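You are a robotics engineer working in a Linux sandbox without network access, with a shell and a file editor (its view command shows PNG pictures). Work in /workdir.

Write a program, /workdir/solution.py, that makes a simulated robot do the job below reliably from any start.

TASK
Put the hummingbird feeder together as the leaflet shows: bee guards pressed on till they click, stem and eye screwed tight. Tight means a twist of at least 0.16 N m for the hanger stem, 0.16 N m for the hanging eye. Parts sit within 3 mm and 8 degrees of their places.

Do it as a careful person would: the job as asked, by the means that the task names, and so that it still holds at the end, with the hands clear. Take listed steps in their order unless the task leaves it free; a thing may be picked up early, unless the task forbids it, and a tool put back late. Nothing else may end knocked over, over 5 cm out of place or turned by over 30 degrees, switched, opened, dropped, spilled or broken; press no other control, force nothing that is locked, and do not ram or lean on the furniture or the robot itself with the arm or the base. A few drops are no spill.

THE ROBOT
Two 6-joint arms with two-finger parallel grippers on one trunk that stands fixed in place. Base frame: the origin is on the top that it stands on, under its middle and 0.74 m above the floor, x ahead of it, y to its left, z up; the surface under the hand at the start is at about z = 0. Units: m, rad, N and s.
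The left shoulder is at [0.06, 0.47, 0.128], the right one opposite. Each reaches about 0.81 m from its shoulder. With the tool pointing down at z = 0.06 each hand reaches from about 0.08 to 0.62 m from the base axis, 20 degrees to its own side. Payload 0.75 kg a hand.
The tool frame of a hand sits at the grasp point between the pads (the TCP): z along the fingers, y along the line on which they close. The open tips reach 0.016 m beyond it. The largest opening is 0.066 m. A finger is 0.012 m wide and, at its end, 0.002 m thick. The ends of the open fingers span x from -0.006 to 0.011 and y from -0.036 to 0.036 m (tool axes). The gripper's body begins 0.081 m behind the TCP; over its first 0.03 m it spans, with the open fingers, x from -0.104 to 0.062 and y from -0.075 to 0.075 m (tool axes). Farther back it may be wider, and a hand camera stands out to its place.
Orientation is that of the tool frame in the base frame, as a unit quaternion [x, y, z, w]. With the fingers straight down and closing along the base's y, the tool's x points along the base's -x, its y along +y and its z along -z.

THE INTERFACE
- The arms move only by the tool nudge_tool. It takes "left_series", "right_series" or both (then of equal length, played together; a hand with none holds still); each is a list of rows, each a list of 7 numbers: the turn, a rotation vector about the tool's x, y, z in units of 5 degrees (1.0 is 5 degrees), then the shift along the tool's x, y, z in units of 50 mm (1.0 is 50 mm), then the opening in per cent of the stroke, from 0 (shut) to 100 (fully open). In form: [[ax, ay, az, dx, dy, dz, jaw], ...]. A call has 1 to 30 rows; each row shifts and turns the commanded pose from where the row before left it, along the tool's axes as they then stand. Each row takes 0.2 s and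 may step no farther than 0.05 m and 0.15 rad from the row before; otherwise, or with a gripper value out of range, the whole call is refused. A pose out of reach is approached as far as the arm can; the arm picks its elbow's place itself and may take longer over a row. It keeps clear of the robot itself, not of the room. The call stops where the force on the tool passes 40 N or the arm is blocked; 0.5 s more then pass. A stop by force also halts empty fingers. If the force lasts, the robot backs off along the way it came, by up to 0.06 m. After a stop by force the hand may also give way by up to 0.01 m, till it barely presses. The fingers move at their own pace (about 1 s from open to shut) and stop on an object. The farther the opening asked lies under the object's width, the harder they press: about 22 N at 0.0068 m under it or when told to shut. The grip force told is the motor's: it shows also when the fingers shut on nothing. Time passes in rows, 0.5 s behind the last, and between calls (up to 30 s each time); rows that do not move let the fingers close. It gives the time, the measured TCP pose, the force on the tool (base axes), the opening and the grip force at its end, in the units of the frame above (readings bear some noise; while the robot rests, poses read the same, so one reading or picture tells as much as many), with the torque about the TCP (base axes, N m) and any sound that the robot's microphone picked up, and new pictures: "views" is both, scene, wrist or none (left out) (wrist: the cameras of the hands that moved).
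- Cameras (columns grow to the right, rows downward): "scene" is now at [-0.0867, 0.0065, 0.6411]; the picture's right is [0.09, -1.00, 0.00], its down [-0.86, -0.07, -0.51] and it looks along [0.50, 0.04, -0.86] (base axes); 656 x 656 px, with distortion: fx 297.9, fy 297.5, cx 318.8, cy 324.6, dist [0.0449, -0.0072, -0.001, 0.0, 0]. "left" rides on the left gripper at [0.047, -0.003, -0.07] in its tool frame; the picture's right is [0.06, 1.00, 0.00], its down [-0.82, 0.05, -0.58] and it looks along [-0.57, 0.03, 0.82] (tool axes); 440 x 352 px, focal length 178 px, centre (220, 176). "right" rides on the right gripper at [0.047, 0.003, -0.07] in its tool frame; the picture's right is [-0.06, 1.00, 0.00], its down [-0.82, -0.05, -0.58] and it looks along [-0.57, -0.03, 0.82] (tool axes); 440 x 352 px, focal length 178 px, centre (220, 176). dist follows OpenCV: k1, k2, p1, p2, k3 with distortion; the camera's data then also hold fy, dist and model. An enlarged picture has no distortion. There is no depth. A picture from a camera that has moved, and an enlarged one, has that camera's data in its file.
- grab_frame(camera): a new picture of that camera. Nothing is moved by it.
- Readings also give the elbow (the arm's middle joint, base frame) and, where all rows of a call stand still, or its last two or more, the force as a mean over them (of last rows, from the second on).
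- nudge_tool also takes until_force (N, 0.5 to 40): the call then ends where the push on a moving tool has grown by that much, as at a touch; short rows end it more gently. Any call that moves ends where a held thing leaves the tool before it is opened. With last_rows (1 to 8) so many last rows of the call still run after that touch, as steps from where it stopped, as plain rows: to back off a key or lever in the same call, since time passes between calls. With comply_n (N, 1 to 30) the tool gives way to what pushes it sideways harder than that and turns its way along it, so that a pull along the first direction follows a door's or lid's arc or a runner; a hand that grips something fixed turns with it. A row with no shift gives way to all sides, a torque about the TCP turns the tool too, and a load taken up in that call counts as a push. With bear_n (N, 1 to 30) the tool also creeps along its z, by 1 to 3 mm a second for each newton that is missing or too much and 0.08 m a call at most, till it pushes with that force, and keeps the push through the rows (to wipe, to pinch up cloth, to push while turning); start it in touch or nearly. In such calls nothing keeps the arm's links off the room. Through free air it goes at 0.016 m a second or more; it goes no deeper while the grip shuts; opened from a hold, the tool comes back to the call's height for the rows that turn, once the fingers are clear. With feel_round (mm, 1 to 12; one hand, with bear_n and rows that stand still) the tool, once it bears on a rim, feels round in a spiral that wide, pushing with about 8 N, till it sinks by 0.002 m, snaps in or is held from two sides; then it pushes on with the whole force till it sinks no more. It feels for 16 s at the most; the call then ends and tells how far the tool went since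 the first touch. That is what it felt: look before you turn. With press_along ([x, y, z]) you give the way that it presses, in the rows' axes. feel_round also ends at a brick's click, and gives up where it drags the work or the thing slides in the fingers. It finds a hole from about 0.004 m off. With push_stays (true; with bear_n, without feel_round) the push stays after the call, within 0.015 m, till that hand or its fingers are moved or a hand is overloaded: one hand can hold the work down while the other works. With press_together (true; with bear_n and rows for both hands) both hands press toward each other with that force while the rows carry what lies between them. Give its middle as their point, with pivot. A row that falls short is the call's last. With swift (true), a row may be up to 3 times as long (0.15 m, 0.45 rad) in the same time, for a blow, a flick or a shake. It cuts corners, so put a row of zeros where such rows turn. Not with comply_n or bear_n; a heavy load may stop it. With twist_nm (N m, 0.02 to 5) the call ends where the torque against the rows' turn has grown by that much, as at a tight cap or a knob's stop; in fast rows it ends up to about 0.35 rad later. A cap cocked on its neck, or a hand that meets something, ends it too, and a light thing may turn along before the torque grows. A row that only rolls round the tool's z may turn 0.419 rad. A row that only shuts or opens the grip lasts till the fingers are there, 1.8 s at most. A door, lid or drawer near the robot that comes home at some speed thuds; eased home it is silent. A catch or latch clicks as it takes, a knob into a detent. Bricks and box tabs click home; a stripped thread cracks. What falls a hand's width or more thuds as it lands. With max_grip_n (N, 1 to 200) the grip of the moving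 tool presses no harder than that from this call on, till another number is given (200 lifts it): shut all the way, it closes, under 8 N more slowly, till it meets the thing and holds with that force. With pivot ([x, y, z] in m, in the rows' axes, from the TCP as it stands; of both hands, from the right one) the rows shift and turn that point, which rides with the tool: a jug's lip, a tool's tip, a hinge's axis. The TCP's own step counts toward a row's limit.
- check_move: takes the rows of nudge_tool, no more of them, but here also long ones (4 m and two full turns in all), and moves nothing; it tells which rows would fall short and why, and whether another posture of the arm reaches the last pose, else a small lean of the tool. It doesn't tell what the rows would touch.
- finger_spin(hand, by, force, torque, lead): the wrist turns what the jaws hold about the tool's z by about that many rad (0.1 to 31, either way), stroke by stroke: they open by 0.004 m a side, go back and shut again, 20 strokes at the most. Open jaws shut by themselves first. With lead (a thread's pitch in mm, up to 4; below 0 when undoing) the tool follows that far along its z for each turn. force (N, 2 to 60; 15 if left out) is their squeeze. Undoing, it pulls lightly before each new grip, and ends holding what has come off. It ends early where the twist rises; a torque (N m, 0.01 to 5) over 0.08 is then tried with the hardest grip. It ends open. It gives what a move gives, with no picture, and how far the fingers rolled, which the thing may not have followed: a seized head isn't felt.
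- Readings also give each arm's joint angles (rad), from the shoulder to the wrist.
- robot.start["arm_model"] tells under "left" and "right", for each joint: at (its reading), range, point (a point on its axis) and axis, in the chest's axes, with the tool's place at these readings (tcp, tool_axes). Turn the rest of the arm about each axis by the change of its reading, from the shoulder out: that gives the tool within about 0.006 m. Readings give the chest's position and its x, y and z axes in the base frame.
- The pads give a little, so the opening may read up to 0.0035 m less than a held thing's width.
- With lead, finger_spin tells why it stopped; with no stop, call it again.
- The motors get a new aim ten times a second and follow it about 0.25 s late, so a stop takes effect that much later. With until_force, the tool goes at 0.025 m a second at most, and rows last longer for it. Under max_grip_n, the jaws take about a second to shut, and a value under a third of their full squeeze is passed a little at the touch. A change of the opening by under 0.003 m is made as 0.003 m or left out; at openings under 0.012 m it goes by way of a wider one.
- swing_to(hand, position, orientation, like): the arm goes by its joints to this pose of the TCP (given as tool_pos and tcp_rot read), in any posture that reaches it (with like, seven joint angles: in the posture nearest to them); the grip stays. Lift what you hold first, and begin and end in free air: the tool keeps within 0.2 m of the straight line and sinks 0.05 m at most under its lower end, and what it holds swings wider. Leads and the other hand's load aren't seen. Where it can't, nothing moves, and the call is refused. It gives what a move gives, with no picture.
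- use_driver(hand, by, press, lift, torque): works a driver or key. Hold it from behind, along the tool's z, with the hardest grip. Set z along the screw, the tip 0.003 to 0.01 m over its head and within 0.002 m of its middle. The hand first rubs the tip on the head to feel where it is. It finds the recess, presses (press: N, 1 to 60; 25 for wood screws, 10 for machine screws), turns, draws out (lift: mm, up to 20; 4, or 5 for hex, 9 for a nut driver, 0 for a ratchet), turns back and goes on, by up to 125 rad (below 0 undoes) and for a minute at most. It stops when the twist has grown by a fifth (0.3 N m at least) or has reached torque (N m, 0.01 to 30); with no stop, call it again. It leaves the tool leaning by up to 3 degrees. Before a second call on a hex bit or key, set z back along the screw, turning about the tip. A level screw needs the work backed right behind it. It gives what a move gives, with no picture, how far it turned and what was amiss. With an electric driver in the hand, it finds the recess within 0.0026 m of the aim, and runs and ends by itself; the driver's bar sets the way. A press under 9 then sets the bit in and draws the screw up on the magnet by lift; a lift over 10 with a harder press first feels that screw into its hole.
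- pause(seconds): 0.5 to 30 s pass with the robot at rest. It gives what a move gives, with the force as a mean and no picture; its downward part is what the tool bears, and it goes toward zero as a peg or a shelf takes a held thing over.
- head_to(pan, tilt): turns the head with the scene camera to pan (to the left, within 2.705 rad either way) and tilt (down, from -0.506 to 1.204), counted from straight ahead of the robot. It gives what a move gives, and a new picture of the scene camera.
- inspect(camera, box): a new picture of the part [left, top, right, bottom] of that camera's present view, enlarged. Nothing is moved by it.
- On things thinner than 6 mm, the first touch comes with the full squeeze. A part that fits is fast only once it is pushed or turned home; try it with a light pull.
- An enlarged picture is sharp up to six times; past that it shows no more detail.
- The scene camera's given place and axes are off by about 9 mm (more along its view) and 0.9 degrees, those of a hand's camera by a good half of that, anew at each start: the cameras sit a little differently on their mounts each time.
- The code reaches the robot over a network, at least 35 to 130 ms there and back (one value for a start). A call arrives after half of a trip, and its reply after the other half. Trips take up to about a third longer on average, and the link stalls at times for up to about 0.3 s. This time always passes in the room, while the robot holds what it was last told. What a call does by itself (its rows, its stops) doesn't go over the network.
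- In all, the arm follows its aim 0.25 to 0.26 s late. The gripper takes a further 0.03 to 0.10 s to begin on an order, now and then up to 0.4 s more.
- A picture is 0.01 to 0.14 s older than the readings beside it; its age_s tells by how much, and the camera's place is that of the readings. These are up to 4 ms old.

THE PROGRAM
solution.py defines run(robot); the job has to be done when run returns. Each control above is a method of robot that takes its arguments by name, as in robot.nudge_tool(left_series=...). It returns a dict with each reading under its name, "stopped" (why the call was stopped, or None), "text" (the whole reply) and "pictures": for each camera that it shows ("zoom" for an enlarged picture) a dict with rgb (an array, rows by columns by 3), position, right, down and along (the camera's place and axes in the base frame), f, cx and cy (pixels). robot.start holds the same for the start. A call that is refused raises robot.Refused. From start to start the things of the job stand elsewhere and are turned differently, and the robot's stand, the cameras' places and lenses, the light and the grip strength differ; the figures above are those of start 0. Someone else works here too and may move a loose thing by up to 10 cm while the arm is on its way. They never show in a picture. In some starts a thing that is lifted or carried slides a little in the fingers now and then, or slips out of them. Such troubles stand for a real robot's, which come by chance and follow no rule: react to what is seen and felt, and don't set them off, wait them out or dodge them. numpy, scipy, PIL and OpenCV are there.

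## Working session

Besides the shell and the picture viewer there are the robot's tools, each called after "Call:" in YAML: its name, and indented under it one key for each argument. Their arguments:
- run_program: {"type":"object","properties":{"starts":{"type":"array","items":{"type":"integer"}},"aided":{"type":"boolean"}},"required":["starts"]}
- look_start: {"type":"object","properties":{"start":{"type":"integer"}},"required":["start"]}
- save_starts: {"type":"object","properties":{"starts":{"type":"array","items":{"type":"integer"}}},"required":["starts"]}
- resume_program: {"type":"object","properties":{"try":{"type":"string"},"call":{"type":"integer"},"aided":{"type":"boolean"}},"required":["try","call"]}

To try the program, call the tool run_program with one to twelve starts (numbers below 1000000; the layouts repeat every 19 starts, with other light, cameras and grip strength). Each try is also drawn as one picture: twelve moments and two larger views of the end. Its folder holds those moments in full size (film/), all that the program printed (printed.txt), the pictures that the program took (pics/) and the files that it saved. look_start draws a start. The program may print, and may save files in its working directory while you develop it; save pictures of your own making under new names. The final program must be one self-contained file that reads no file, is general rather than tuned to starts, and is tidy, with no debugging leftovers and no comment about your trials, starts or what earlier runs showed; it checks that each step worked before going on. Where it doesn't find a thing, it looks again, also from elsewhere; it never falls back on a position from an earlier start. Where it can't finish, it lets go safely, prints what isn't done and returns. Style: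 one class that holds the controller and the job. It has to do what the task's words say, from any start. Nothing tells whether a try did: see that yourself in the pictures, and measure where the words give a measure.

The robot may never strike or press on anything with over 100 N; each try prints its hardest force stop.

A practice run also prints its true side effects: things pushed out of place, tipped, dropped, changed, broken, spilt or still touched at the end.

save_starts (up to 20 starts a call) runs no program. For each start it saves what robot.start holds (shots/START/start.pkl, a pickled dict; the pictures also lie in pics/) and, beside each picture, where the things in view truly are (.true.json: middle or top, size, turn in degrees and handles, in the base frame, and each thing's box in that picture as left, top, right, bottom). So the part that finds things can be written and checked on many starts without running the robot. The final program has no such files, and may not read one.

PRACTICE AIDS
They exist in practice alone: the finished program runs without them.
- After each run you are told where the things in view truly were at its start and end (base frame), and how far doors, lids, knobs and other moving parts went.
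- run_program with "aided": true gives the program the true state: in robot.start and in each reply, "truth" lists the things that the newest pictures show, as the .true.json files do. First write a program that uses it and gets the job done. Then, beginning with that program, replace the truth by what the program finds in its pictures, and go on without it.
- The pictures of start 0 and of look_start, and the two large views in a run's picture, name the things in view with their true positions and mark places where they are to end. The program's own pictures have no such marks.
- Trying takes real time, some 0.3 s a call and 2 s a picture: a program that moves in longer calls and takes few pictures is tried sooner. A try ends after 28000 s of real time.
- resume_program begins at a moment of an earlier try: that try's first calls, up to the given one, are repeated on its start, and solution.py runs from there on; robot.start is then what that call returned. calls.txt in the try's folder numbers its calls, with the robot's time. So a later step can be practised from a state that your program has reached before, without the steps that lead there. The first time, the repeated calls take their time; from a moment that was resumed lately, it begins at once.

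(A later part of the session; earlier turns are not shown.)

```bash
cd /workdir; cat src/a_geometry.py
```

```text
"""Puts the hummingbird feeder together as its leaflet shows.

The parts are found by their colour and outline.  One Kalman filter holds the poses of all parts
and the errors of the cameras and arms, and every picture refines it.  Grasps and paths are planned
on a height map of the table, and each step is checked by sight and feel before the next begins.
"""
from types import SimpleNamespace as Record

import cv2
import numpy as np
from scipy.spatial.transform import Rotation

MM = 0.001
DEG = np.pi / 180
X, Y, Z = 0, 1, 2


# ---------------------------------------------------------------- rigid motions (4 x 4, stackable)

def shift(offset):
    offset = np.asarray(offset, float)
    T = np.tile(np.eye(4), offset.shape[:-1] + (1, 1))
    T[..., :3, 3] = offset
    return T


def rise(height):
    return shift([0, 0, height])


def turn(axis, angle):
    angle = np.asarray(angle, float)
    T = np.tile(np.eye(4), angle.shape + (1, 1))
    a, b = (axis + 1) % 3, (axis + 2) % 3
    T[..., a, a] = T[..., b, b] = np.cos(angle)
    T[..., b, a], T[..., a, b] = np.sin(angle), -np.sin(angle)
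    return T


def inverse(T):
    return np.linalg.inv(T)


def step(twist):
    """The motion of a shift (first three numbers) and a rotation vector (last three)."""
    T = shift(twist[:3])
    T[:3, :3] = Rotation.from_rotvec(twist[3:]).as_matrix()
    return T


def gap(A, B):
    """The twist that leads from A to B, in A's axes."""
    D = inverse(A) @ B
    return np.concatenate([D[..., :3, 3], Rotation.from_matrix(D[..., :3, :3]).as_rotvec()], -1)


def adjoint(T):
    R = T[:3, :3]
    return np.block([[R, np.cross(T[:3, 3], R.T).T], [np.zeros((3, 3)), R]])


def carry(T, points):
    return points @ np.swapaxes(T[..., :3, :3], -1, -2) + T[..., None, :3, 3]


def spread(T, sigma):
    """The covariance, in T's axes, of errors that are given along the base axes."""
    A = np.kron(np.eye(2), T[:3, :3].T)
    return A @ np.diag(np.square(sigma)) @ A.T


def heading(vector):
    return np.arctan2(vector[..., 1], vector[..., 0])


def lean(T):
    """The angle between a frame's z axis and the vertical."""
    return np.arccos(np.clip(T[..., 2, 2], -1, 1))


def apart(a, b):
    """The distance of two places, seen from above."""
    return np.linalg.norm(np.asarray(a)[..., :2] - np.asarray(b)[..., :2], axis=-1)


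def wrap(angle, period=2 * np.pi):
    return (angle + period / 2) % period - period / 2


# ---------------------------------------------------------------- the arms

SHOULDERS = {"left": (0.06, 0.47, 0.128), "right": (0.06, -0.47, 0.128)}
UPPER_ARM, FOREARM, HAND = (0.06, 0, 0.3), 0.3, 0.1998
JOINT_AXES = (Z, Y, Y, X, Y, X)
JOINT_LOW = np.array([-2.9, -1.7, 0.55, -2.6, 0.25, -2.9])
JOINT_HIGH = np.array([2.9, 1.12, 2.95, 2.6, 2.08, 2.9])
FRICTION = np.array([5, 9, 9, 6, 6, 6]) * 0.001  # how far each joint trails its aim, rad
SAG = np.array([0, -5, 2, 0, 0, 0]) * 0.001
DOWN = turn(Y, np.pi)
STROKE = 66 * MM
PAD_X, TIP_Z = 3 * MM, 16 * MM  # the middle of the fingertips, in the tool frame


def links(side, q):
    """The frames of the six joints and of the tool."""
    offsets = (shift(SHOULDERS[side]), np.eye(4), shift(UPPER_ARM) @ turn(Y, -np.pi / 2),
               shift([FOREARM, 0, 0]), np.eye(4), np.eye(4))
    frames, T = [], np.eye(4)
    for j, (offset, axis) in enumerate(zip(offsets, JOINT_AXES)):
        T = T @ offset @ turn(axis, q[..., j])
        frames.append(T)
    return frames + [T @ turn(Y, np.pi / 2) @ rise(HAND)]


def forward(side, q):
    return links(side, q)[-1]


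def backward(side, T):
    """The joint angles for a tool pose, elbow up."""
    wrist = T[..., :3, 3] - HAND * T[..., :3, 2] - SHOULDERS[side]
    upper, crook = np.hypot(UPPER_ARM[0], UPPER_ARM[2]), np.arctan2(UPPER_ARM[0], UPPER_ARM[2])
    span = (wrist ** 2).sum(-1) - upper ** 2 - FOREARM ** 2
    bend = np.arccos(np.clip(span / (2 * upper * FOREARM), -1, 1))
    swing = heading(wrist)
    pitch = (np.arctan2(np.hypot(wrist[..., 0], wrist[..., 1]), wrist[..., 2]) - crook
             - np.arctan2(FOREARM * np.sin(bend), upper + FOREARM * np.cos(bend)))
    M = turn(Y, np.pi / 2 - pitch - bend - crook) @ turn(Z, -swing) @ T @ turn(Y, -np.pi / 2)
    return np.stack([swing, pitch, bend + crook, np.arctan2(M[..., 1, 0], -M[..., 2, 0]),
                     np.arccos(np.clip(M[..., 0, 0], -1, 1)),
                     np.arctan2(M[..., 0, 1], M[..., 0, 2])], -1)


def reachable(q):
    return ((q > JOINT_LOW) & (q < JOINT_HIGH)).all(-1)


def box_faces(low, high, pitch):
    """Points on the faces of a box given in mm."""
    axes = [np.linspace(a, b, int((b - a) / pitch) + 2) for a, b in zip(low, high)]
    points = np.stack(np.meshgrid(*axes), -1).reshape(-1, 3)
    return points[((points == low) | (points == high)).any(1)] * MM


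GRIPPER_BODY = np.concatenate([box_faces((-104, -75, -125), (62, 75, -81), 18),
                               box_faces((30, -20, -81), (62, 20, -60), 18),
                               box_faces((-45, -45, -235), (45, 45, -125), 30)])
FOREARM_BODY = box_faces((0, -35, -35), (300, 35, 35), 35)
FINGER_SECTIONS = np.array([  # z, least x, greatest x, inner y, outer y
    [16, -2, 8, 0, 2], [-20, -14.5, 15, 3.5, 18.5], [-45, -20, 23, 5, 42], [-81, -22, 24, 0, 42]])


def fingers(width):
    """The cross sections of both fingers: [finger, section, point, xyz]."""
    depth = np.r_[0, 0.15, 0.3, 0.45, 0.6, 0.8, 1, 1.3, 1.6, 2, 2.5, 3]
    z, x0, x1, y0, y1 = (np.interp(depth, range(4), column) * MM for column in FINGER_SECTIONS.T)
    one = np.stack([np.c_[x0 + (x1 - x0) * a, y + width / 2, z]
                    for a in np.linspace(0, 1, 5) for y in (y0, y1)], 1)
    return np.stack([one, one * [1, -1, 1]])


# ---------------------------------------------------------------- the parts (sizes in mm)

def turned(profile, at=(0, 0), sides=32):
    """The corners of a convex piece with these (radius, height) pairs."""
    a = np.arange(sides) * 2 * np.pi / sides
    return np.concatenate([np.c_[at[0] + r * np.cos(a), at[1] + r * np.sin(a), np.full(sides, z)]
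                           for r, z in profile])


def around(piece, count, phase=0):
    return list(carry(turn(Z, phase + np.arange(count) * 2 * np.pi / count), piece))


def hoop(radius, tube, count):
    section = turned([(tube, 0)], (radius, 0), 12)[:, [0, 2, 1]]
    return around(np.r_[section, carry(turn(Z, 2 * np.pi / count), section)], count)


def solid(colour, sharp, rough=()):
    """A shape of convex pieces.  The outline of the rough ones is trusted less."""
    pieces = list(sharp) + list(rough)
    ends = np.cumsum([0] + [len(piece) for piece in pieces])
    points = np.concatenate(pieces) * MM
    low, high = points.min(0), points.max(0)
    return Record(colour=colour, points=points, pieces=[slice(*e) for e in zip(ends, ends[1:])],
                  trust=np.where(np.arange(len(points)) < ends[len(sharp)], 1, 0.15),
                  middle=(low + high) / 2, radius=(high - low).max() / 2, top=high[2])


PEG_CIRCLE = 57.8
STUD = turned([(2.85, 29), (2.85, 62.2), (1.9, 63.2)], sides=16)
POST = turned([(9.84, 3.6), (9.84, 28.8)])
BOWL = turned([(62, 0), (78.6, 20), (78.9, 29.1)], sides=60)
SHAPES = {
    "dish": solid("warm", [POST, STUD]),
    "bowl": solid("white", [BOWL]),
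    "stud": solid("gold", [turned([(2.85, 51), (2.85, 62.2), (1.9, 63.2)], sides=16)]),
    "cover": solid(
        "red",
        [turned([(82.8, 0), (82.8, 3.4)], sides=90), turned([(19, 0), (19, 21)])]
        + around(box_faces((80, -2.93, 0), (100.6, 2.93, 3.2), 30) / MM, 5, 36 * DEG),
        around(turned([(3.9, 0), (3.9, 25), (2.5, 28)], (PEG_CIRCLE, 0), 12), 5)
        + [piece + [0, 0, 2.5] for piece in hoop(100.64, 2.85, 40)]),
    "flower": solid(
        "white",
        [turned([(8.5, 0), (8.5, 14.5)]), turned([(12, 9.3), (12, 14.5)])]
        + around(np.r_[turned([(9.84, 9.3), (9.84, 14.5)], (8.58, 0)),
                       turned([(6.5, 6)], (6, 0))], 5)),
    "guard": solid("gold", [turned([(8.04, 0), (8.04, 9.75), (5.63, 14.7), (1, 16)])]),
    "moat": solid("red", [turned([(25.9, 0), (25.9, 20.9)], sides=60), turned([(6.5, 1), (6.5, 24)])]),
    "stem": solid("gold", [turned([(12.41, 0), (12.41, 15.7)]), turned([(6.07, 1), (6.07, 54)]),
                           turned([(8.7, 50), (8.7, 54)]),
                           turned([(2.83, 50), (2.83, 86.9), (1.9, 87.9)], sides=16)]),
    "eye": solid("gold", [turned([(10.65, 0), (10.65, 13.3)]), turned([(7.8, 1), (7.8, 17.6)])]
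                 + [piece[:, [0, 2, 1]] + [0, 0, 32.68] for piece in hoop(14.37, 2.91, 24)]),
}

# count; period: the turn about its axis after which a part looks the same (0: round);
# grips: (height on the axis, distance from the fingertips, width) for a part that stands, and lies;
# leans: the angles at which it can rest, from upright.
KINDS = {
    "dish": Record(count=1, period=0, grips=[(19, 11, 19.7)], leans=[0]),
    "cover": Record(count=1, period=72, grips=[(14, 7, 38)], leans=[0]),
    "flower": Record(count=5, period=72, grips=[(11.5, 9, 35.5), (11.5, 9, 35.5)], leans=[0]),
    "guard": Record(count=5, period=0, grips=[(6, 4.5, 16), (6, 6, 16)], leans=[0, 90]),
    "stem": Record(count=1, period=0, grips=[(9, 6, 24.8), (33, 7, 12.1)], leans=[0, 96]),
    "moat": Record(count=1, period=0, grips=[(13, 8, 51.8), (11, 8, 51.8)], leans=[0]),
    "eye": Record(count=1, period=180, grips=[(8, 5, 21.3), (32.7, 4, 34.5)], leans=[0, 104]),
}


def resting(kind, place, yaw, tilt=0.0):
    """The pose of a part that rests with its middle over a place, its axis leaning toward yaw."""
    T = turn(Z, yaw) @ turn(Y, tilt) @ turn(Z, np.pi / 2 if tilt else 0)
    shape = SHAPES[kind]
    lowest = carry(T, shape.points)[..., 2].min(-1) if tilt else 0
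    middle = carry(T, shape.middle[None])[..., 0, :]
    middle[..., 2] = lowest
    return shift(place - middle) @ T


def grasps(kind, T, tilts):
    """The tool poses that grip a part at T with level fingers, and the width that they grip."""
    lies = bool(lean(T) > 0.3)
    height, depth, width = np.array(KINDS[kind].grips[lies]) * MM
    if lies:
        yaws = heading(T[:3, 2]) + np.array([0, np.pi])
    else:
        first, pitch = {"flower": (18, 36), "eye": (0, 180)}.get(kind, (0, 15))
        yaws = heading(T[:3, 0]) + np.arange(first, 360, pitch) * DEG
    yaw, tilt = (grid.ravel() for grid in np.meshgrid(yaws, np.array(tilts) * DEG))
    poses = (shift((T @ rise(height))[:3, 3]) @ turn(Z, yaw) @ DOWN @ turn(Y, tilt)
             @ shift([-PAD_X, 0, depth - TIP_Z]))
    tips = carry(poses, fingers(width)[:, 0].reshape(-1, 3))[..., 2].min(-1)
    floor = carry(T, SHAPES[kind].points)[:, 2].min() + 1.5 * MM
    poses[:, 2, 3] += np.maximum(floor - tips, 0)
    return poses, width
```

```bash
cd /workdir; cat src/b_vision.py
```

```text
# ---------------------------------------------------------------- pictures

def view_of(picture, camera):
    """A picture without distortion, taken by this camera."""
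    image, f = picture["rgb"], picture["f"]
    centre = np.array([picture["cx"], picture["cy"]]) - 0.5
    if picture.get("dist") is not None:
        lens = np.array([[f, 0, centre[0]], [0, picture["fy"], centre[1]], [0, 0, 1]])
        plain = np.array([[f, 0, centre[0]], [0, f, centre[1]], [0, 0, 1]])
        image = cv2.undistort(image, lens, np.array(picture["dist"], float), None, plain)
    return Record(image=cv2.GaussianBlur(image.astype(np.float32), (0, 0), 0.7), f=f, centre=centre,
                  size=np.array(image.shape[1::-1]), camera=camera, colours={})


def camera_pose(picture):
    T = shift(picture["position"])
    axes = np.c_[picture["right"], picture["down"], picture["along"]]
    T[:3, :3] = Rotation.from_matrix(axes).as_matrix()
    return T


def project(view, points):
    return points[..., :2] / np.maximum(points[..., 2:], 5 * MM) * view.f + view.centre


def cast(view, T, pixels, height):
    """Where the rays through these pixels of a camera at T meet a level plane."""
    flat = (pixels - view.centre) / view.f
    rays = np.concatenate([flat, np.ones_like(flat[..., :1])], -1) @ T[:3, :3].T
    return T[:3, 3] + rays * (height - T[2, 3]) / np.minimum(rays[..., 2:], -0.01)


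def sample(view, pixels):
    return cv2.remap(view.image, pixels.astype(np.float32), None, cv2.INTER_CUBIC,
                     borderMode=cv2.BORDER_REPLICATE)


def likeness(rgb, colour):
    """From 0 to 1, how well pixels fit a part's colour."""
    if colour == "warm":
        return np.maximum(likeness(rgb, "red"), likeness(rgb, "gold"))
    r, g, b = rgb[..., 0], rgb[..., 1], rgb[..., 2]
    top = np.maximum(np.maximum(r, g), np.maximum(b, 0)) + 10
    if colour == "red":
        score = np.minimum((r - np.maximum(g, b)) / top - 0.25, 0.25 - (g - b) / top) / 0.06
    elif colour == "gold":
        score = np.minimum((np.minimum(r, g) - b) / top - 0.14, 0.45 - (r - g) / top) / 0.04
    else:
        score = np.minimum((np.minimum(np.minimum(r, g), b) / top - 0.8) / 0.03, (top - 120) / 15)
    return 1 / (1 + np.exp(-np.clip(score, -20, 20)))


def colour_map(view, colour):
    if colour not in view.colours:
        view.colours[colour] = likeness(view.image, colour)
    return view.colours[colour]


def paint(image, corners, value=1):
    """Fills the convex hull of some pixel places."""
    hull = cv2.convexHull(np.round(np.clip(corners, -4000, 4000) * 8).astype(np.int32))
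    cv2.fillConvexPoly(image, hull, value, shift=3)


def silhouette(view, shape, T, mask):
    """Adds a shape at T (camera frame) to a mask."""
    points = carry(T, shape.points)
    pixels = project(view, points)
    for piece in shape.pieces:
        if points[piece, 2].min() > 5 * MM:
            paint(mask, pixels[piece])
    return mask


def grown(mask, radius):
    return cv2.dilate(mask, cv2.getStructuringElement(cv2.MORPH_ELLIPSE, (2 * radius + 1,) * 2))


def outline(view, shape, T, hidden):
    """The visible outline of a shape: its points on the shape, pixels, normals and weights."""
    points = carry(T, shape.points)
    pixels = project(view, points).astype(np.float32)
    own = np.zeros(2 * view.size[::-1], np.uint8)
    a, b = [np.zeros(0, int)], [np.zeros(0, int)]
    for piece in shape.pieces:
        if points[piece, 2].min() > 10 * MM:
            hull = cv2.convexHull(pixels[piece], returnPoints=False)[:, 0] + piece.start
            paint(own, pixels[hull] * 2 + 0.5)
            a.append(hull)
            b.append(np.roll(hull, -1))
    a, b = np.concatenate(a), np.concatenate(b)
    run = pixels[b] - pixels[a]
    length = np.linalg.norm(run, axis=1) + 1e-9
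    begins = np.r_[0, np.cumsum(length)]
    along = np.arange(0, begins[-1], 2.0)
    k = np.searchsorted(begins, along, "right") - 1
    a, b, share = a[k], b[k], ((along - begins[k]) / length[k])[:, None]
    at = pixels[a] + run[k] * share
    normal = run[k][:, ::-1] * [1, -1] / length[k, None]
    keep = ((at > 4) & (at < view.size - 5)).all(1)
    for distance in (1.2, 3):
        u, v = np.clip(np.round((at + normal * distance) * 2 + 0.5), 0, 2 * view.size - 1).astype(int).T
        keep &= (own[v, u] == 0) & (hidden[v // 2, u // 2] == 0)
    share = share * points[a, 2:] / (share * points[a, 2:] + (1 - share) * points[b, 2:])
    on_shape = shape.points[a] * (1 - share) + shape.points[b] * share
    return on_shape[keep], at[keep], normal[keep], shape.trust[a][keep]


def find_edges(view, at, normal, colour, reach):
    """How far along each normal the part's colour ends, and where such an edge was found."""
    offsets = np.arange(-reach - 3, reach + 3.01, 0.5)
    rgb = sample(view, at[:, None] + normal[:, None] * offsets[:, None])
    slope = np.linalg.norm(rgb[:, 7:-5] - rgb[:, 5:-7], axis=2)
    like = likeness(rgb, colour)
    inside = np.maximum(like[:, 2:-10], like[:, :-12])
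    outside = np.minimum(like[:, 10:-2], like[:, 12:])
    score = slope * inside * (1 - outside) * np.exp(-0.5 * (offsets[6:-6] / reach) ** 2)
    score = score[:, 1:-1] * (slope[:, 1:-1] >= np.maximum(slope[:, :-2], slope[:, 2:]))
    i, k = np.arange(len(at)), score.argmax(1)
    before, peak, after = slope[i, k], slope[i, k + 1], slope[i, k + 2]
    fine = 0.25 * (before - after) / np.minimum(before - 2 * peak + after, -1e-6)
    return offsets[k + 7] + fine, score[i, k] > 4


def fit_outline(view, shape, start, expected, doubt, hidden):
    """Fits a shape's outline to a picture.  Gives the pose (camera frame), the share of the outline
    that was found, and the information matrix and vector about the twist from the expected pose."""
    scale = view.f / carry(start, shape.middle[None])[0, 2]
    prior = np.zeros((7, 7))
    prior[:6, :6] = np.linalg.inv(doubt)
    prior[6, 6] = 1 / (0.2 + 0.04 * MM * scale) ** 2  # a seventh unknown: edges that all lie too far out
    T, swell = start, 0.0
    for reach in (3 + MM * scale, 2.5 + 0.4 * MM * scale, 3, 2):
        on_shape, at, normal, trust = outline(view, shape, T, hidden)
        total = len(at)
        if total < 10:
            return None
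        offset, found = find_edges(view, at, normal, shape.colour, reach)
        on_shape, normal, trust = on_shape[found], normal[found], trust[found]
        edge = at[found] + normal * offset[found, None]
        for _ in range(3):
            points = carry(T, on_shape)
            error = ((project(view, points) - edge) * normal).sum(1) + swell
            slope = np.c_[normal, -(normal * points[:, :2]).sum(1) / points[:, 2]]
            slope = (slope * view.f / points[:, 2:]) @ T[:3, :3]
            J = np.c_[slope, np.cross(on_shape, slope), np.ones(len(error))]
            weight = 1.3 * trust / (1 + (error / (0.4 * reach)) ** 2) ** 2
            H, now = J.T @ (J * weight[:, None]), np.r_[gap(expected, T), swell]
            pull = H @ now - J.T @ (weight * error)
            change = np.linalg.solve(H + prior, pull) - now
            T, swell = T @ step(change[:6]), swell + change[6]
    link = H[:6, 6] / (H[6, 6] + prior[6, 6])
    return Record(T=T, total=total, share=(abs(error) < 0.8 + 0.15 * MM * scale).sum() / total,
                  H=H[:6, :6] - np.outer(link, H[6, :6]), pull=pull[:6] - link * pull[6])


def match_silhouette(view, shape, poses, window, hidden):
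    """The best score and pose among these poses (camera frame), shifted by up to window pixels."""
    evidence = np.where(hidden, 0, 2 * colour_map(view, shape.colour) - 1).astype(np.float32)
    square = np.ones((7, 7), np.uint8)
    best = -1.0, poses[0]
    for T in poses:
        pixels = project(view, carry(T, shape.points))
        low, high = np.maximum(pixels.min(0), 0), np.minimum(pixels.max(0), view.size)
        if (high - low).min() < 3:
            continue
        cell = max(1, (high - low).max() / (160 if shape.radius > 0.06 else 56))
        corner, margin = low - 4 * cell, int(np.ceil(window / cell))
        size = np.ceil((high - low) / cell + 8).astype(int)
        mask = np.zeros(size[::-1], np.uint8)
        for piece in shape.pieces:
            paint(mask, (pixels[piece] - corner) / cell)
        inner, outer = mask - 0.8 * cv2.erode(mask, square), cv2.dilate(mask, square) - mask
        template = (inner / max(inner.sum(), 1) - outer / max(outer.sum(), 1)) / 2
        area = cv2.warpAffine(evidence, np.c_[np.eye(2) * cell, corner - margin * cell],
                              tuple(size + 2 * margin), flags=cv2.INTER_LINEAR | cv2.WARP_INVERSE_MAP)
        _, score, _, at = cv2.minMaxLoc(cv2.matchTemplate(area, template.astype(np.float32), cv2.TM_CCORR))
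        if score > best[0]:
            depth = carry(T, shape.middle[None])[0, 2]
            best = score, shift(np.r_[(np.array(at) - margin) * cell * depth / view.f, 0]) @ T
    return best


# ---------------------------------------------------------------- the map of the table

CELL = 2.5 * MM
MAP_CORNER = np.array([-0.3, -0.9])
MAP_PLACES = np.stack(np.meshgrid(MAP_CORNER[0] + CELL * np.arange(480),
                                  MAP_CORNER[1] + CELL * np.arange(720)), -1)


def look_up(chart, points):
    cells = ((points[..., :2] - MAP_CORNER) / CELL + 0.5).astype(int)
    return chart[np.clip(cells[..., 1], 0, chart.shape[0] - 1), np.clip(cells[..., 0], 0, chart.shape[1] - 1)]


def robot_heights():
    """The camera's pole and the bases of the arms."""
    heights = np.zeros(MAP_PLACES.shape[:2], np.float32)
    for radius, height in ((0.054, 0.015), (0.04, 0.05), (0.024, 1.0)):
        heights[apart(MAP_PLACES, (0, 0)) < radius] = height
    for shoulder in SHOULDERS.values():
        offset = MAP_PLACES - shoulder[:2]
        heights[(offset[..., 0] < 0) & (abs(offset[..., 1]) < 0.06)] = 0.09
        for radius, height in ((0.108, 0.025), (0.075, 0.08), (0.06, 0.19)):
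            heights = np.maximum(heights, np.float32(height) * (apart(MAP_PLACES, shoulder) < radius))
    return heights


def backdrop_heights(view, T):
    """The leaflet, which leans back, and whatever else ends the free table at its far side."""
    places = np.concatenate([MAP_PLACES, np.zeros_like(MAP_PLACES[..., :1])], -1)
    rgb = sample(view, project(view, carry(inverse(T), places)))
    hue = rgb / (rgb.sum(-1, keepdims=True) + 1)
    x, y = MAP_PLACES[..., 0], MAP_PLACES[..., 1]
    table = np.median(hue[(x > 0.08) & (x < 0.4) & (abs(y) < 0.35)], 0) - 1 / 3
    other = ((hue - 1 / 3) @ table < 0.4 * table @ table) & (x > 0.3) & (abs(y) < 0.62)
    other = cv2.morphologyEx(other.astype(np.uint8), cv2.MORPH_OPEN, np.ones((9, 9), np.uint8))
    other[:, -1] = 1
    labels = cv2.connectedComponents(other)[1]
    front = x[0, (labels == labels[0, -1]).argmax(1)].astype(np.float32)
    front = cv2.erode(front[:, None], np.ones((13, 1), np.uint8))
    return np.where(x > front, np.minimum(0.02 + 4.5 * (x - front), 0.3), 0).astype(np.float32)
```

```bash
cd /workdir; cat src/c_class.py | head -330
```

```text
# ---------------------------------------------------------------- the controller and the job

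SLACK = np.r_[[0.25 * MM] * 3, [0.1 * DEG] * 3]  # what the model of an arm leaves unexplained
FIT_ERROR = np.r_[[0.08 * MM] * 3, [0.15 * DEG] * 3]  # what no fit of an outline gets below
COVER_SEAT = 29 * MM
WORK_ROOM = 0.13
TILTS = (0, 12, -12, 24, -24, 36, -36)
STAND_UP_TILTS = (34, 38, 30)


class Feeder:
    """Finds the parts, drives both arms and builds the feeder."""

    def __init__(self, robot):
        self.robot = robot
        self.P = np.zeros((0, 0))
        self.head = self.node(None, np.eye(4), np.zeros(6))
        self.scene = self.camera("scene", self.head, np.eye(4), 10 * MM, 0.9 * DEG)
        self.arms = [self.new_arm(side) for side in SHOULDERS]
        self.parts = [self.node(None, np.eye(4), np.zeros(6), kind=kind, shape=SHAPES[kind],
                                known=False, fitted=False)
                      for kind, spec in KINDS.items() for _ in range(spec.count)]
        self.dish, self.cover = self.parts[:2]
        self.fixed_heights = robot_heights()
        self.work_place = None

    # ------------------------------------------------------------ the filter

    def allot(self, sigma):
        """Adds unknowns with these standard deviations to the filter."""
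        size = len(self.P)
        self.P = np.pad(self.P, (0, len(sigma)))
        self.P[size:, size:] = np.diag(np.square(sigma))
        return slice(size, len(self.P))

    def node(self, parent, T, sigma, **more):
        """A frame whose pose on its parent is estimated."""
        return Record(parent=parent, T=T, columns=self.allot(sigma), side=None, **more)

    def camera(self, name, parent, T, off_place, off_axes):
        picture = self.robot.start["pictures"][name]
        lens = view_of(picture, None)
        return self.node(parent, T, [off_place] * 3 + [off_axes] * 3, name=name,
                         f=lens.f, centre=lens.centre, size=lens.size)

    def new_arm(self, side):
        read = self.read_tool(side, self.robot.start)
        q = backward(side, read)
        arm = Record(side=side, q=q, aim=q, lag={1: SAG + FRICTION, -1: SAG - FRICTION},
                     bias=np.zeros(6), base=np.zeros(3), jaw=100.0, parked=False,
                     width=self.robot.start[side + "_width"],
                     columns=self.allot([0.012] * 3 + [0.05] * 3 + [0.012, 0.008, 0.006]))
        arm.tool = self.node(arm, np.eye(4), SLACK)
        mount = inverse(read) @ camera_pose(self.robot.start["pictures"][side])
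        arm.camera = self.camera(side, arm.tool, mount, 5 * MM, 0.5 * DEG)
        return arm

    def pose(self, node):
        if node is None:
            return np.eye(4)
        if node.side:
            return shift(node.base) @ forward(node.side, node.q + node.bias)
        return self.pose(node.parent) @ node.T

    def place(self, part):
        return carry(self.pose(part), part.shape.middle[None])[0]

    def sensitivity(self, node):
        """How each unknown moves a frame, as twists in the base frame."""
        if node is not None and not node.side:
            G = self.sensitivity(node.parent)
            G[:, node.columns] += adjoint(self.pose(node))
            return G
        G = np.zeros((6, len(self.P)))
        if node is not None:
            frames = links(node.side, node.q + node.bias)
            joints = [adjoint(shift(node.base) @ T)[:, 3 + axis] for T, axis in zip(frames, JOINT_AXES)]
            G[:, node.columns] = np.c_[np.transpose(joints), np.eye(6, 3)]
        return G

    def relation(self, node, other):
        """A frame's pose as seen from another, and how each unknown changes it."""
        T = self.pose(node)
        return (inverse(self.pose(other)) @ T,
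                adjoint(inverse(T)) @ (self.sensitivity(node) - self.sensitivity(other)))

    def absorb(self, J, H, pull, floor):
        """Takes in a measurement of the twist J x, unless it is too surprising."""
        soften = np.linalg.inv(np.eye(6) + H @ np.diag(floor ** 2))
        H, pull, cross = soften @ H, soften @ pull, self.P @ J.T
        blend = np.linalg.inv(np.eye(6) + H @ J @ cross)
        change = cross @ blend @ pull
        if (blend @ pull) @ (J @ change) > 36:
            return False
        self.P -= cross @ blend @ H @ cross.T
        self.P = (self.P + self.P.T) / 2 + np.diag((0.01 * change) ** 2)
        for arm in self.arms:
            arm.bias, arm.base = arm.bias + change[arm.columns][:6], arm.base + change[arm.columns][6:]
        for node in self.nodes():
            node.T = node.T @ step(change[node.columns])
        return True

    def nodes(self):
        return [self.scene] + [n for arm in self.arms for n in (arm.tool, arm.camera)] + self.parts

    def loosen(self, node, sigma):
        """Allows for a shift and turn of about this size, along the base axes."""
        self.P[node.columns, node.columns] += spread(self.pose(node), sigma)

    def assume(self, part, parent, T, sigma):
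        """Forgets what was known of a part and puts it at T on a parent."""
        part.parent, part.T, part.known = parent, T, True
        self.P[part.columns], self.P[:, part.columns] = 0, 0
        self.loosen(part, sigma)

    def attach(self, part, parent):
        """From now on the part moves with this parent."""
        A = np.eye(len(self.P))
        part.T, A[part.columns] = self.relation(part, parent)
        part.parent, self.P = parent, A @ self.P @ A.T

    # ------------------------------------------------------------ looking

    def picture(self, camera, middle=None, extent=0.0):
        """A picture, or an enlarged one of this many pixels round a pixel."""
        if middle is None:
            return view_of(self.robot.grab_frame(camera=camera.name)["pictures"][camera.name], camera)
        half = camera.size / 2 * np.clip(extent / camera.size[1], 1 / 6, 1)
        middle = np.clip(middle, half, camera.size - half)
        box = [int(edge) for edge in np.r_[middle - half, middle + half]]
        return view_of(self.robot.inspect(camera=camera.name, box=box)["pictures"]["zoom"], camera)

    def close_up(self, camera, *parts, margin=12 * MM):
        """An enlarged picture that just holds these parts."""
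        points = np.concatenate([carry(self.relation(part, camera)[0], part.shape.points) for part in parts])
        pixels = project(camera, points)
        low, high = pixels.min(0), pixels.max(0)
        extent = (high - low).max() + 2 * margin * camera.f / points[:, 2].mean()
        return self.picture(camera, (low + high) / 2, extent)

    def hidden(self, view, part):
        """The pixels in which fingers or higher parts may hide a part."""
        mask = np.zeros(view.size[::-1], np.uint8)
        to_camera, level = inverse(self.pose(view.camera)), self.place(part)[2]
        for other in self.parts:
            if other.known and other is not part and self.place(other)[2] > level:
                silhouette(view, other.shape, to_camera @ self.pose(other), mask)
        for arm in self.arms:
            for finger in fingers(arm.width):
                points = carry(to_camera @ self.pose(arm.tool), finger.reshape(-1, 3)).reshape(finger.shape)
                for pair in zip(points, points[1:]):
                    if np.min(pair, (0, 1))[2] > 5 * MM:
                        paint(mask, project(view, np.concatenate(pair)))
        return grown(mask, int(2 + 0.5 * MM * view.f / self.relation(part, view.camera)[0][2, 3].clip(0.07)))

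    def observe(self, view, part, window=None, variants=(np.eye(4),)):
        """Looks for a part where it is expected.  True: found, and the filter has learnt from it;
        False: it isn't there; None: the picture doesn't show enough of that place."""
        expected, J = self.relation(part, view.camera)
        middle = carry(expected, part.shape.middle[None])[0]
        if middle[2] < 0.03:
            return None
        hidden = self.hidden(view, part)
        if len(outline(view, part.shape, expected, hidden)[0]) < 14:
            return None
        scale = view.f / middle[2]
        floor = FIT_ERROR + np.r_[[0.1 / scale] * 3, [0.1 / scale / part.shape.radius] * 3]
        doubt = J @ self.P @ J.T + np.diag(floor ** 2)
        if window is None:
            across = (expected[:3, :3] @ adjoint(shift(-part.shape.middle))[:3])
            across = np.c_[np.eye(2), -middle[:2] / middle[2]] @ across
            window = 3.2 * np.sqrt(np.linalg.eigvalsh(across @ doubt @ across.T)[-1])
        start = expected
        if window * scale > 2 + 0.5 * MM * scale or len(variants) > 1:
            start = match_silhouette(view, part.shape, expected @ np.array(variants), window * scale, hidden)[1]
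        fit = fit_outline(view, part.shape, start, expected, doubt, hidden)
        return bool(fit and fit.share > 0.5 and self.absorb(J, fit.H, fit.pull, floor))

    def in_sight(self, camera, poses, places):
        """Which places a hand camera at these poses shows clear of the open fingers."""
        points = carry(inverse(poses), places)
        u, v = np.moveaxis(project(camera, points) / camera.size, -1, 0)
        return ((points[..., 2] > 0.06) & (points[..., 2] < 0.35) & (abs(u - 0.5) < 0.45) & (v > 0.06)
                & ((v < 0.38) | (abs(u - 0.5) < 0.11) & (v < 0.8)))

    def loose_parts(self):
        return [part for part in self.parts if part.known and part.parent is None]

    def look_around(self, arm):
        """Corrects the arm's model by the parts that its camera shows, the loneliest part first."""
        parts = self.loose_parts()
        places = np.array([self.place(part) for part in parts])
        seen = self.in_sight(arm.camera, self.pose(arm.camera), places)

        def loneliness(k):
            return min([apart(places[k], places[j]) for j, other in enumerate(parts)
                        if j != k and other.shape.colour == parts[k].shape.colour] + [1])

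        order = [parts[k] for k in sorted(np.flatnonzero(seen), key=loneliness, reverse=True)]
        view = self.picture(arm.camera)
        before = self.P.copy(), arm.bias, arm.base, [node.T for node in self.nodes()]
        for first in range(min(3, len(order))):
            results = [self.observe(view, part) for part in order[first:] + order[:first]]
            if results.count(True) >= 2 * results.count(False):
                return
            self.P, arm.bias, arm.base = before[0].copy(), before[1], before[2]
            for node, T in zip(self.nodes(), before[3]):
                node.T = T

    def calibrate(self, arm):
        """Shows the hand camera a few groups of parts, each time with another turn of the wrist."""
        self.take_turn(arm)
        chart = self.chart()
        spots = MAP_PLACES[::16, ::16].reshape(-1, 2)
        spots = spots[(abs(apart(spots, SHOULDERS[arm.side]) - 0.38) < 0.12) & (spots[:, 0] > 0.15)]
        bearings = heading(spots - SHOULDERS[arm.side][:2])
        for yaw, tilt in ((0, 0), (70, -20), (140, 0), (-60, 20), (-130, -15)):
            poses = (shift(np.c_[spots, np.full(len(spots), 0.14)]) @ turn(Z, bearings + yaw * DEG)
                     @ DOWN @ turn(Y, tilt * DEG))
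            parts = self.loose_parts()
            seen = self.in_sight(arm.camera, poses @ arm.camera.T, np.array([self.place(p) for p in parts]))
            cost = 3 * apart(spots, self.pose(arm.tool)[:3, 3]) - 2 * np.sqrt(seen.sum(1))
            best = self.cheapest(arm, poses, cost, STROKE, chart, roomy=True)
            if best is not None and self.travel(arm, poses[best], chart):
                self.look_around(arm)

    # ------------------------------------------------------------ finding the parts

    def turn_head(self, pan, tilt):
        picture = self.robot.head_to(pan=pan, tilt=tilt)["pictures"]["scene"]
        self.head.T = camera_pose(picture)
        return view_of(picture, self.scene)

    def strange_blobs(self, view, colour):
        """The blobs of a colour over the free table that no known part accounts for."""
        T = self.pose(self.scene)
        explained = np.zeros(view.size[::-1], np.uint8)
        for part in self.parts:
            if part.known and part.shape.colour in (colour, "warm"):
                shape = SHAPES["bowl"] if colour == "white" and part is self.dish else part.shape
                silhouette(view, shape, inverse(T) @ self.pose(part), explained)
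        scale = view.f / T[2, 3]
        mask = (colour_map(view, colour) > 0.5) & (grown(explained, int(1 + 2 * MM * scale)) == 0)
        _, _, stats, middles = cv2.connectedComponentsWithStats(grown(mask.astype(np.uint8), int(1.5 * MM * scale)))
        for (left, top, wide, high, area), middle in zip(stats[1:], middles[1:]):
            place = cast(view, T, middle, 0.01)
            if (area > 15 * (MM * scale) ** 2 and look_up(self.fixed_heights, place) == 0
                    and -0.07 < place[0] < 0.8 and abs(place[1]) < 0.65):
                whole = min(left, top) > 0 and (np.array([left + wide, top + high]) < view.size).all()
                yield middle, max(wide, high) * (inverse(T) @ np.r_[place, 1])[2] / view.f, whole

    def identify(self, view, colour, middle, extent):
        """Takes a blob for the missing part whose silhouette fits it best, if one does."""
        T, choices = self.pose(self.scene), []
        nothing = np.zeros(view.size[::-1], np.uint8)
        for kind, spec in KINDS.items():
            shape = SHAPES[kind]
            if shape.colour.replace("warm", "red") != colour or not 0.7 < extent / shape.radius < 3.6:
                continue
            place = cast(view, T, middle, 0.01) * [1, 1, 0]
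            poses = []
            for tilt in spec.leans:
                period = 360 if tilt else spec.period
                yaws = np.arange(0, period or 1, 4 if kind == "cover" else 12) * DEG
                poses.append(resting(kind, place, yaws, tilt * DEG))
            poses = np.concatenate(poses)
            window = (4 * MM + min(0.5 * shape.radius, 0.02)) * view.f / np.linalg.norm(T[:3, 3] - place)
            score, pose = match_silhouette(view, shape, inverse(T) @ poses, window, nothing)
            pose = T @ pose
            best = poses[np.abs(poses[:, :3, :3] - pose[:3, :3]).sum((1, 2)).argmin()]
            pixel = project(view, carry(inverse(T), pose[None, :3, 3]))[0]
            choices.append((score, kind, shift(cast(view, T, pixel, best[2, 3]) - best[:3, 3]) @ best))
        if choices:
            score, kind, pose = max(choices, key=lambda choice: choice[0])
            part = next((p for p in self.parts if p.kind == kind and not p.known), None)
            if part and score > 0.5:
                self.assume(part, None, pose, self.on_table(part, pose, 0.1, 10 * DEG))
                part.known = bool(self.observe(view, part, window=0))

    def on_table(self, part, T, slide, twist):
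        """The errors of a part that rests on the table."""
        return [slide, slide, 0.1 * MM, 0, 0, twist if KINDS[part.kind].period or lean(T) > 0.3 else 0]

    def survey(self):
        """Looks over the table, with the arms out of the way, until all parts are known."""
        for arm in self.arms:
            self.park(arm)
        for pan, tilt in ((0, 1.05), (0.35, 0.9), (-0.35, 0.9)):
            view = self.turn_head(pan, tilt)
            if self.work_place is None and not pan:
                self.fixed_heights = np.maximum(robot_heights(), backdrop_heights(view, self.pose(self.scene)))
            for part in self.loose_parts():
                mask = silhouette(view, part.shape, self.relation(part, self.scene)[0], np.zeros(view.size[::-1], np.uint8))
                part.known = mask.any() and colour_map(view, part.shape.colour)[mask > 0].mean() > 0.25
            for colour in ("red", "gold", "white"):
                done = []
                while not all(part.known for part in self.parts):
                    todo = [middle for middle, _, _ in self.strange_blobs(view, colour)
                            if all(apart(middle, other) > 20 for other in done)]
                    if not todo:
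                        break
                    done.append(todo[0])
                    near = self.picture(self.scene, todo[0], 165)
                    for shade in ("red", "gold", "white"):
                        for middle, extent, whole in self.strange_blobs(near, shade):
                            if whole:
                                self.identify(near, shade, middle, extent)
            if all(part.known for part in self.parts):
                return

    # ------------------------------------------------------------ moving

    @staticmethod
    def read_tool(side, reply):
        T = shift(reply[side + "_tool_pos"])
        T[:3, :3] = Rotation.from_quat(reply[side + "_tcp_rot"]).as_matrix()
        return T

    def take_readings(self, reply):
        for arm in self.arms:
            q = backward(arm.side, self.read_tool(arm.side, reply))
            keep, columns = np.exp(-abs(q - arm.q).max() / 0.3), arm.tool.columns
            arm.tool.T = step(keep * gap(np.eye(4), arm.tool.T))
            self.P[columns] *= keep
            self.P[:, columns] *= keep
            self.P[columns, columns] += (1 - keep ** 2) * np.diag(SLACK ** 2)
            arm.q, arm.width = q, reply[arm.side + "_width"]
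        return reply
```

```bash
cd /workdir; cat src/c_class.py | tail -n +331
```

```text
    def joints(self, arm, T):
        """The joint readings at which the tool truly stands at T."""
        return backward(arm.side, shift(-arm.base) @ T @ inverse(arm.tool.T)) - arm.bias

    def rows(self, arm, aims):
        poses = forward(arm.side, np.vstack([arm.aim, aims]))
        steps = gap(poses[:-1], poses[1:])
        return np.c_[steps[:, 3:] / (5 * DEG), steps[:, :3] / 0.05, np.full(len(steps), arm.jaw)].tolist()

    def send(self, arm, aims, **options):
        """Commands these joint angles, one row each."""
        for first in range(0, len(aims), 30):
            series = {arm.side + "_series": self.rows(arm, aims[first:first + 30])}
            reply = self.take_readings(self.robot.nudge_tool(**series, **options))
            arm.aim = aims[first:first + 30][-1]
            if reply["stopped"]:
                arm.aim = arm.q
                break
        return reply

    def drive(self, arm, path, pace=1.0, free=True, **options):
        """Follows a path of joint readings, aiming each joint past its goal by what its friction
        takes.  In free air, what is left over tells how much that is."""
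        begin = arm.q
        path = np.vstack([begin, path])
        poses = forward(arm.side, path)
        steps = gap(poses[:-1], poses[1:])
        length = np.maximum(np.linalg.norm(steps[:, :3], axis=1) / 0.038, np.linalg.norm(steps[:, 3:], axis=1) / 0.115)
        length = np.r_[0, np.cumsum(length + 1e-9)] / pace
        speeds = [0.3]
        while sum(speeds) < length[-1]:
            ramp = 0.3 + 0.35 * np.arange(len(speeds) + 1)
            speeds = np.minimum(np.minimum(ramp, ramp[::-1]), 1)
        times = np.cumsum(speeds) / sum(speeds) * length[-1]
        goals = np.transpose([np.interp(times, length, column) for column in path.T])
        aims, aim, reached, sense = [], arm.aim, begin, np.zeros(6)
        for goal in goals:
            moves = abs(goal - reached) > np.array([0.3, 0.3, 0.3, 0.8, 0.8, 3]) * 0.001
            sense = np.where(moves, np.sign(goal - reached), sense)
            aim = np.where(moves, goal + np.where(sense > 0, arm.lag[1], arm.lag[-1]), aim)
            reached = np.where(moves, goal, reached)
            aims.append(aim)
        reply = self.send(arm, aims, **options)
        if free and not reply["stopped"]:
            short = np.clip(reached - arm.q, -0.01, 0.01)
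            for way, lag in arm.lag.items():
                lag += short * (sense == way)
        return reply

    def glide(self, arm, T, **options):
        """Moves the tool to T in a straight line."""
        here = self.pose(arm.tool)
        twist = gap(here, T)
        return self.drive(arm, self.joints(arm, np.array([here @ step(twist * k / 6) for k in range(1, 7)])), **options)

    def settle(self, arm, T, sideways, upward=1.0 * MM):
        """Moves the tool to T and corrects until it reads within these distances of it."""
        for _ in range(6):
            off = self.pose(arm.tool)[:3, 3] - T[:3, 3]
            if np.hypot(*off[:2]) < sideways and abs(off[2]) < upward:
                return True
            if self.glide(arm, T, pace=0.6)["stopped"]:
                break
        return False

    def set_jaw(self, arm, opening, **options):
        arm.jaw = float(np.clip(100 * opening / STROKE, 0, 100))
        return self.send(arm, [arm.aim], **options)

    def load(self, arm):
        return next((part for part in self.parts if part.known and part.parent is arm.tool), None)

    def chart(self, *ignored):
        """The heights of all that stands on the table, with three sizes of margin."""
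        pieces = []
        for part in self.parts:
            if part.known and not any(part is other for other in ignored + tuple(map(self.load, self.arms))):
                for shape in (part.shape, SHAPES["bowl"]) if part is self.dish else (part.shape,):
                    points = carry(self.pose(part), shape.points)
                    pieces += [points[piece] for piece in shape.pieces]
        heights = np.zeros_like(self.fixed_heights)
        for piece in sorted(pieces, key=lambda points: points[:, 2].max()):
            paint(heights, (piece[:, :2] - MAP_CORNER) / CELL, float(piece[:, 2].max()))
        heights = np.maximum(heights, self.fixed_heights)
        return Record(tight=grown(heights, 1) + 0.5 * MM, wide=grown(heights, 4) + 6 * MM,
                      roomy=grown(heights, 8) + 14 * MM)

    def is_clear(self, arm, q, opening, chart, roomy=False):
        """Whether the arm touches nothing at these joint readings; roomy: with room for travel."""
        frames = shift(arm.base) @ np.array(links(arm.side, q + arm.bias))
        tips, held = fingers(opening).reshape(-1, 3), self.load(arm)
        if held and roomy:
            tips = np.r_[tips, carry(held.T, (SHAPES["bowl"] if held is self.dish else held.shape).points[::5])]
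        clear = reachable(q)
        for T, points, heights in ((frames[-1], tips, chart.roomy if roomy else chart.tight),
                                   (frames[-1], GRIPPER_BODY, chart.wide), (frames[2], FOREARM_BODY, chart.wide)):
            points = carry(T, points)
            clear &= (points[..., 2] > look_up(heights, points)).all(-1)
        return clear

    def cheapest(self, arm, poses, cost, opening, chart, roomy=False, lift=0.0):
        """The cheapest of these tool poses that the arm can take, and leave by lifting."""
        q = self.joints(arm, np.array([poses, rise(lift / 2) @ poses, rise(lift) @ poses]))
        order = np.flatnonzero(reachable(q).all(0) & np.isfinite(cost))
        order = order[np.argsort(cost[order], kind="stable")]
        for first in range(0, len(order), 24):
            batch = order[first:first + 24]
            clear = self.is_clear(arm, q[:, batch], opening, chart, roomy).all(0)
            if clear.any():
                return batch[clear.argmax()]
        return None

    def effort(self, arm, poses):
        """About how many seconds the arm needs to get to these tool poses."""
        return abs((self.joints(arm, poses) - arm.q) * [2.5, 2.5, 2, 1.7, 1.7, 1.7]).max(-1)

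    def travel(self, arm, T, chart):
        """Goes to a tool pose by the joints, over and round what is in the way."""
        here, shoulder = self.pose(arm.tool), np.array(SHOULDERS[arm.side])

        def detours(pose):
            inward = np.r_[shoulder[:2] - pose[:2, 3], 0] / apart(shoulder, pose[:3, 3])
            offsets = [inward * pull + [ahead, 0, up] for up in (0, 0.03, 0.06, 0.1, 0.15)
                       for pull, ahead in ((0, 0), (0.06, 0), (0.14, 0), (0, 0.1), (0, -0.08))]
            return self.joints(arm, shift(offsets) @ pose)

        def between(a, b):
            return np.linspace(a, b, int(abs((b - a) * [1, 1, 1, 0.5, 0.5, 0.3]).max() / 0.025) + 2)

        def is_free(a, b):
            path = between(a, b)
            away = np.minimum(*(np.linalg.norm(forward(arm.side, path)[:, :3, 3] - forward(arm.side, end)[:3, 3], axis=1)
                                for end in (arm.q, goal)))
            opening = max(arm.width, STROKE * arm.jaw / 100)
            return (self.is_clear(arm, path[away > 0.015], opening, chart, True).all()
                    and self.is_clear(arm, path[away > 0.004], opening, chart).all())

        goal = self.joints(arm, T)
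        outs = [q for q in detours(here) if is_free(arm.q, q)]
        ins = [q for q in detours(T) if is_free(q, goal)]
        ways = sorted(((a, b) for a in outs for b in ins), key=lambda way: np.linalg.norm(
            np.diff([arm.q, *way, goal], axis=0), axis=1).sum())
        for a, b in ways:
            if is_free(a, b):
                arm.parked = False
                path = np.vstack([between(arm.q, a), between(a, b), between(b, goal)])
                return not self.drive(arm, path, pace=0.8 if self.load(arm) else 1.0)["stopped"]
        return False

    def park(self, arm):
        """Brings an arm out of the other's way and out of the scene camera's view."""
        if not arm.parked:
            home = shift([0.26, SHOULDERS[arm.side][1], 0.25]) @ DOWN
            arm.parked = self.travel(arm, home, self.chart())

    def take_turn(self, arm):
        for other in self.arms:
            if other is not arm:
                self.park(other)
```

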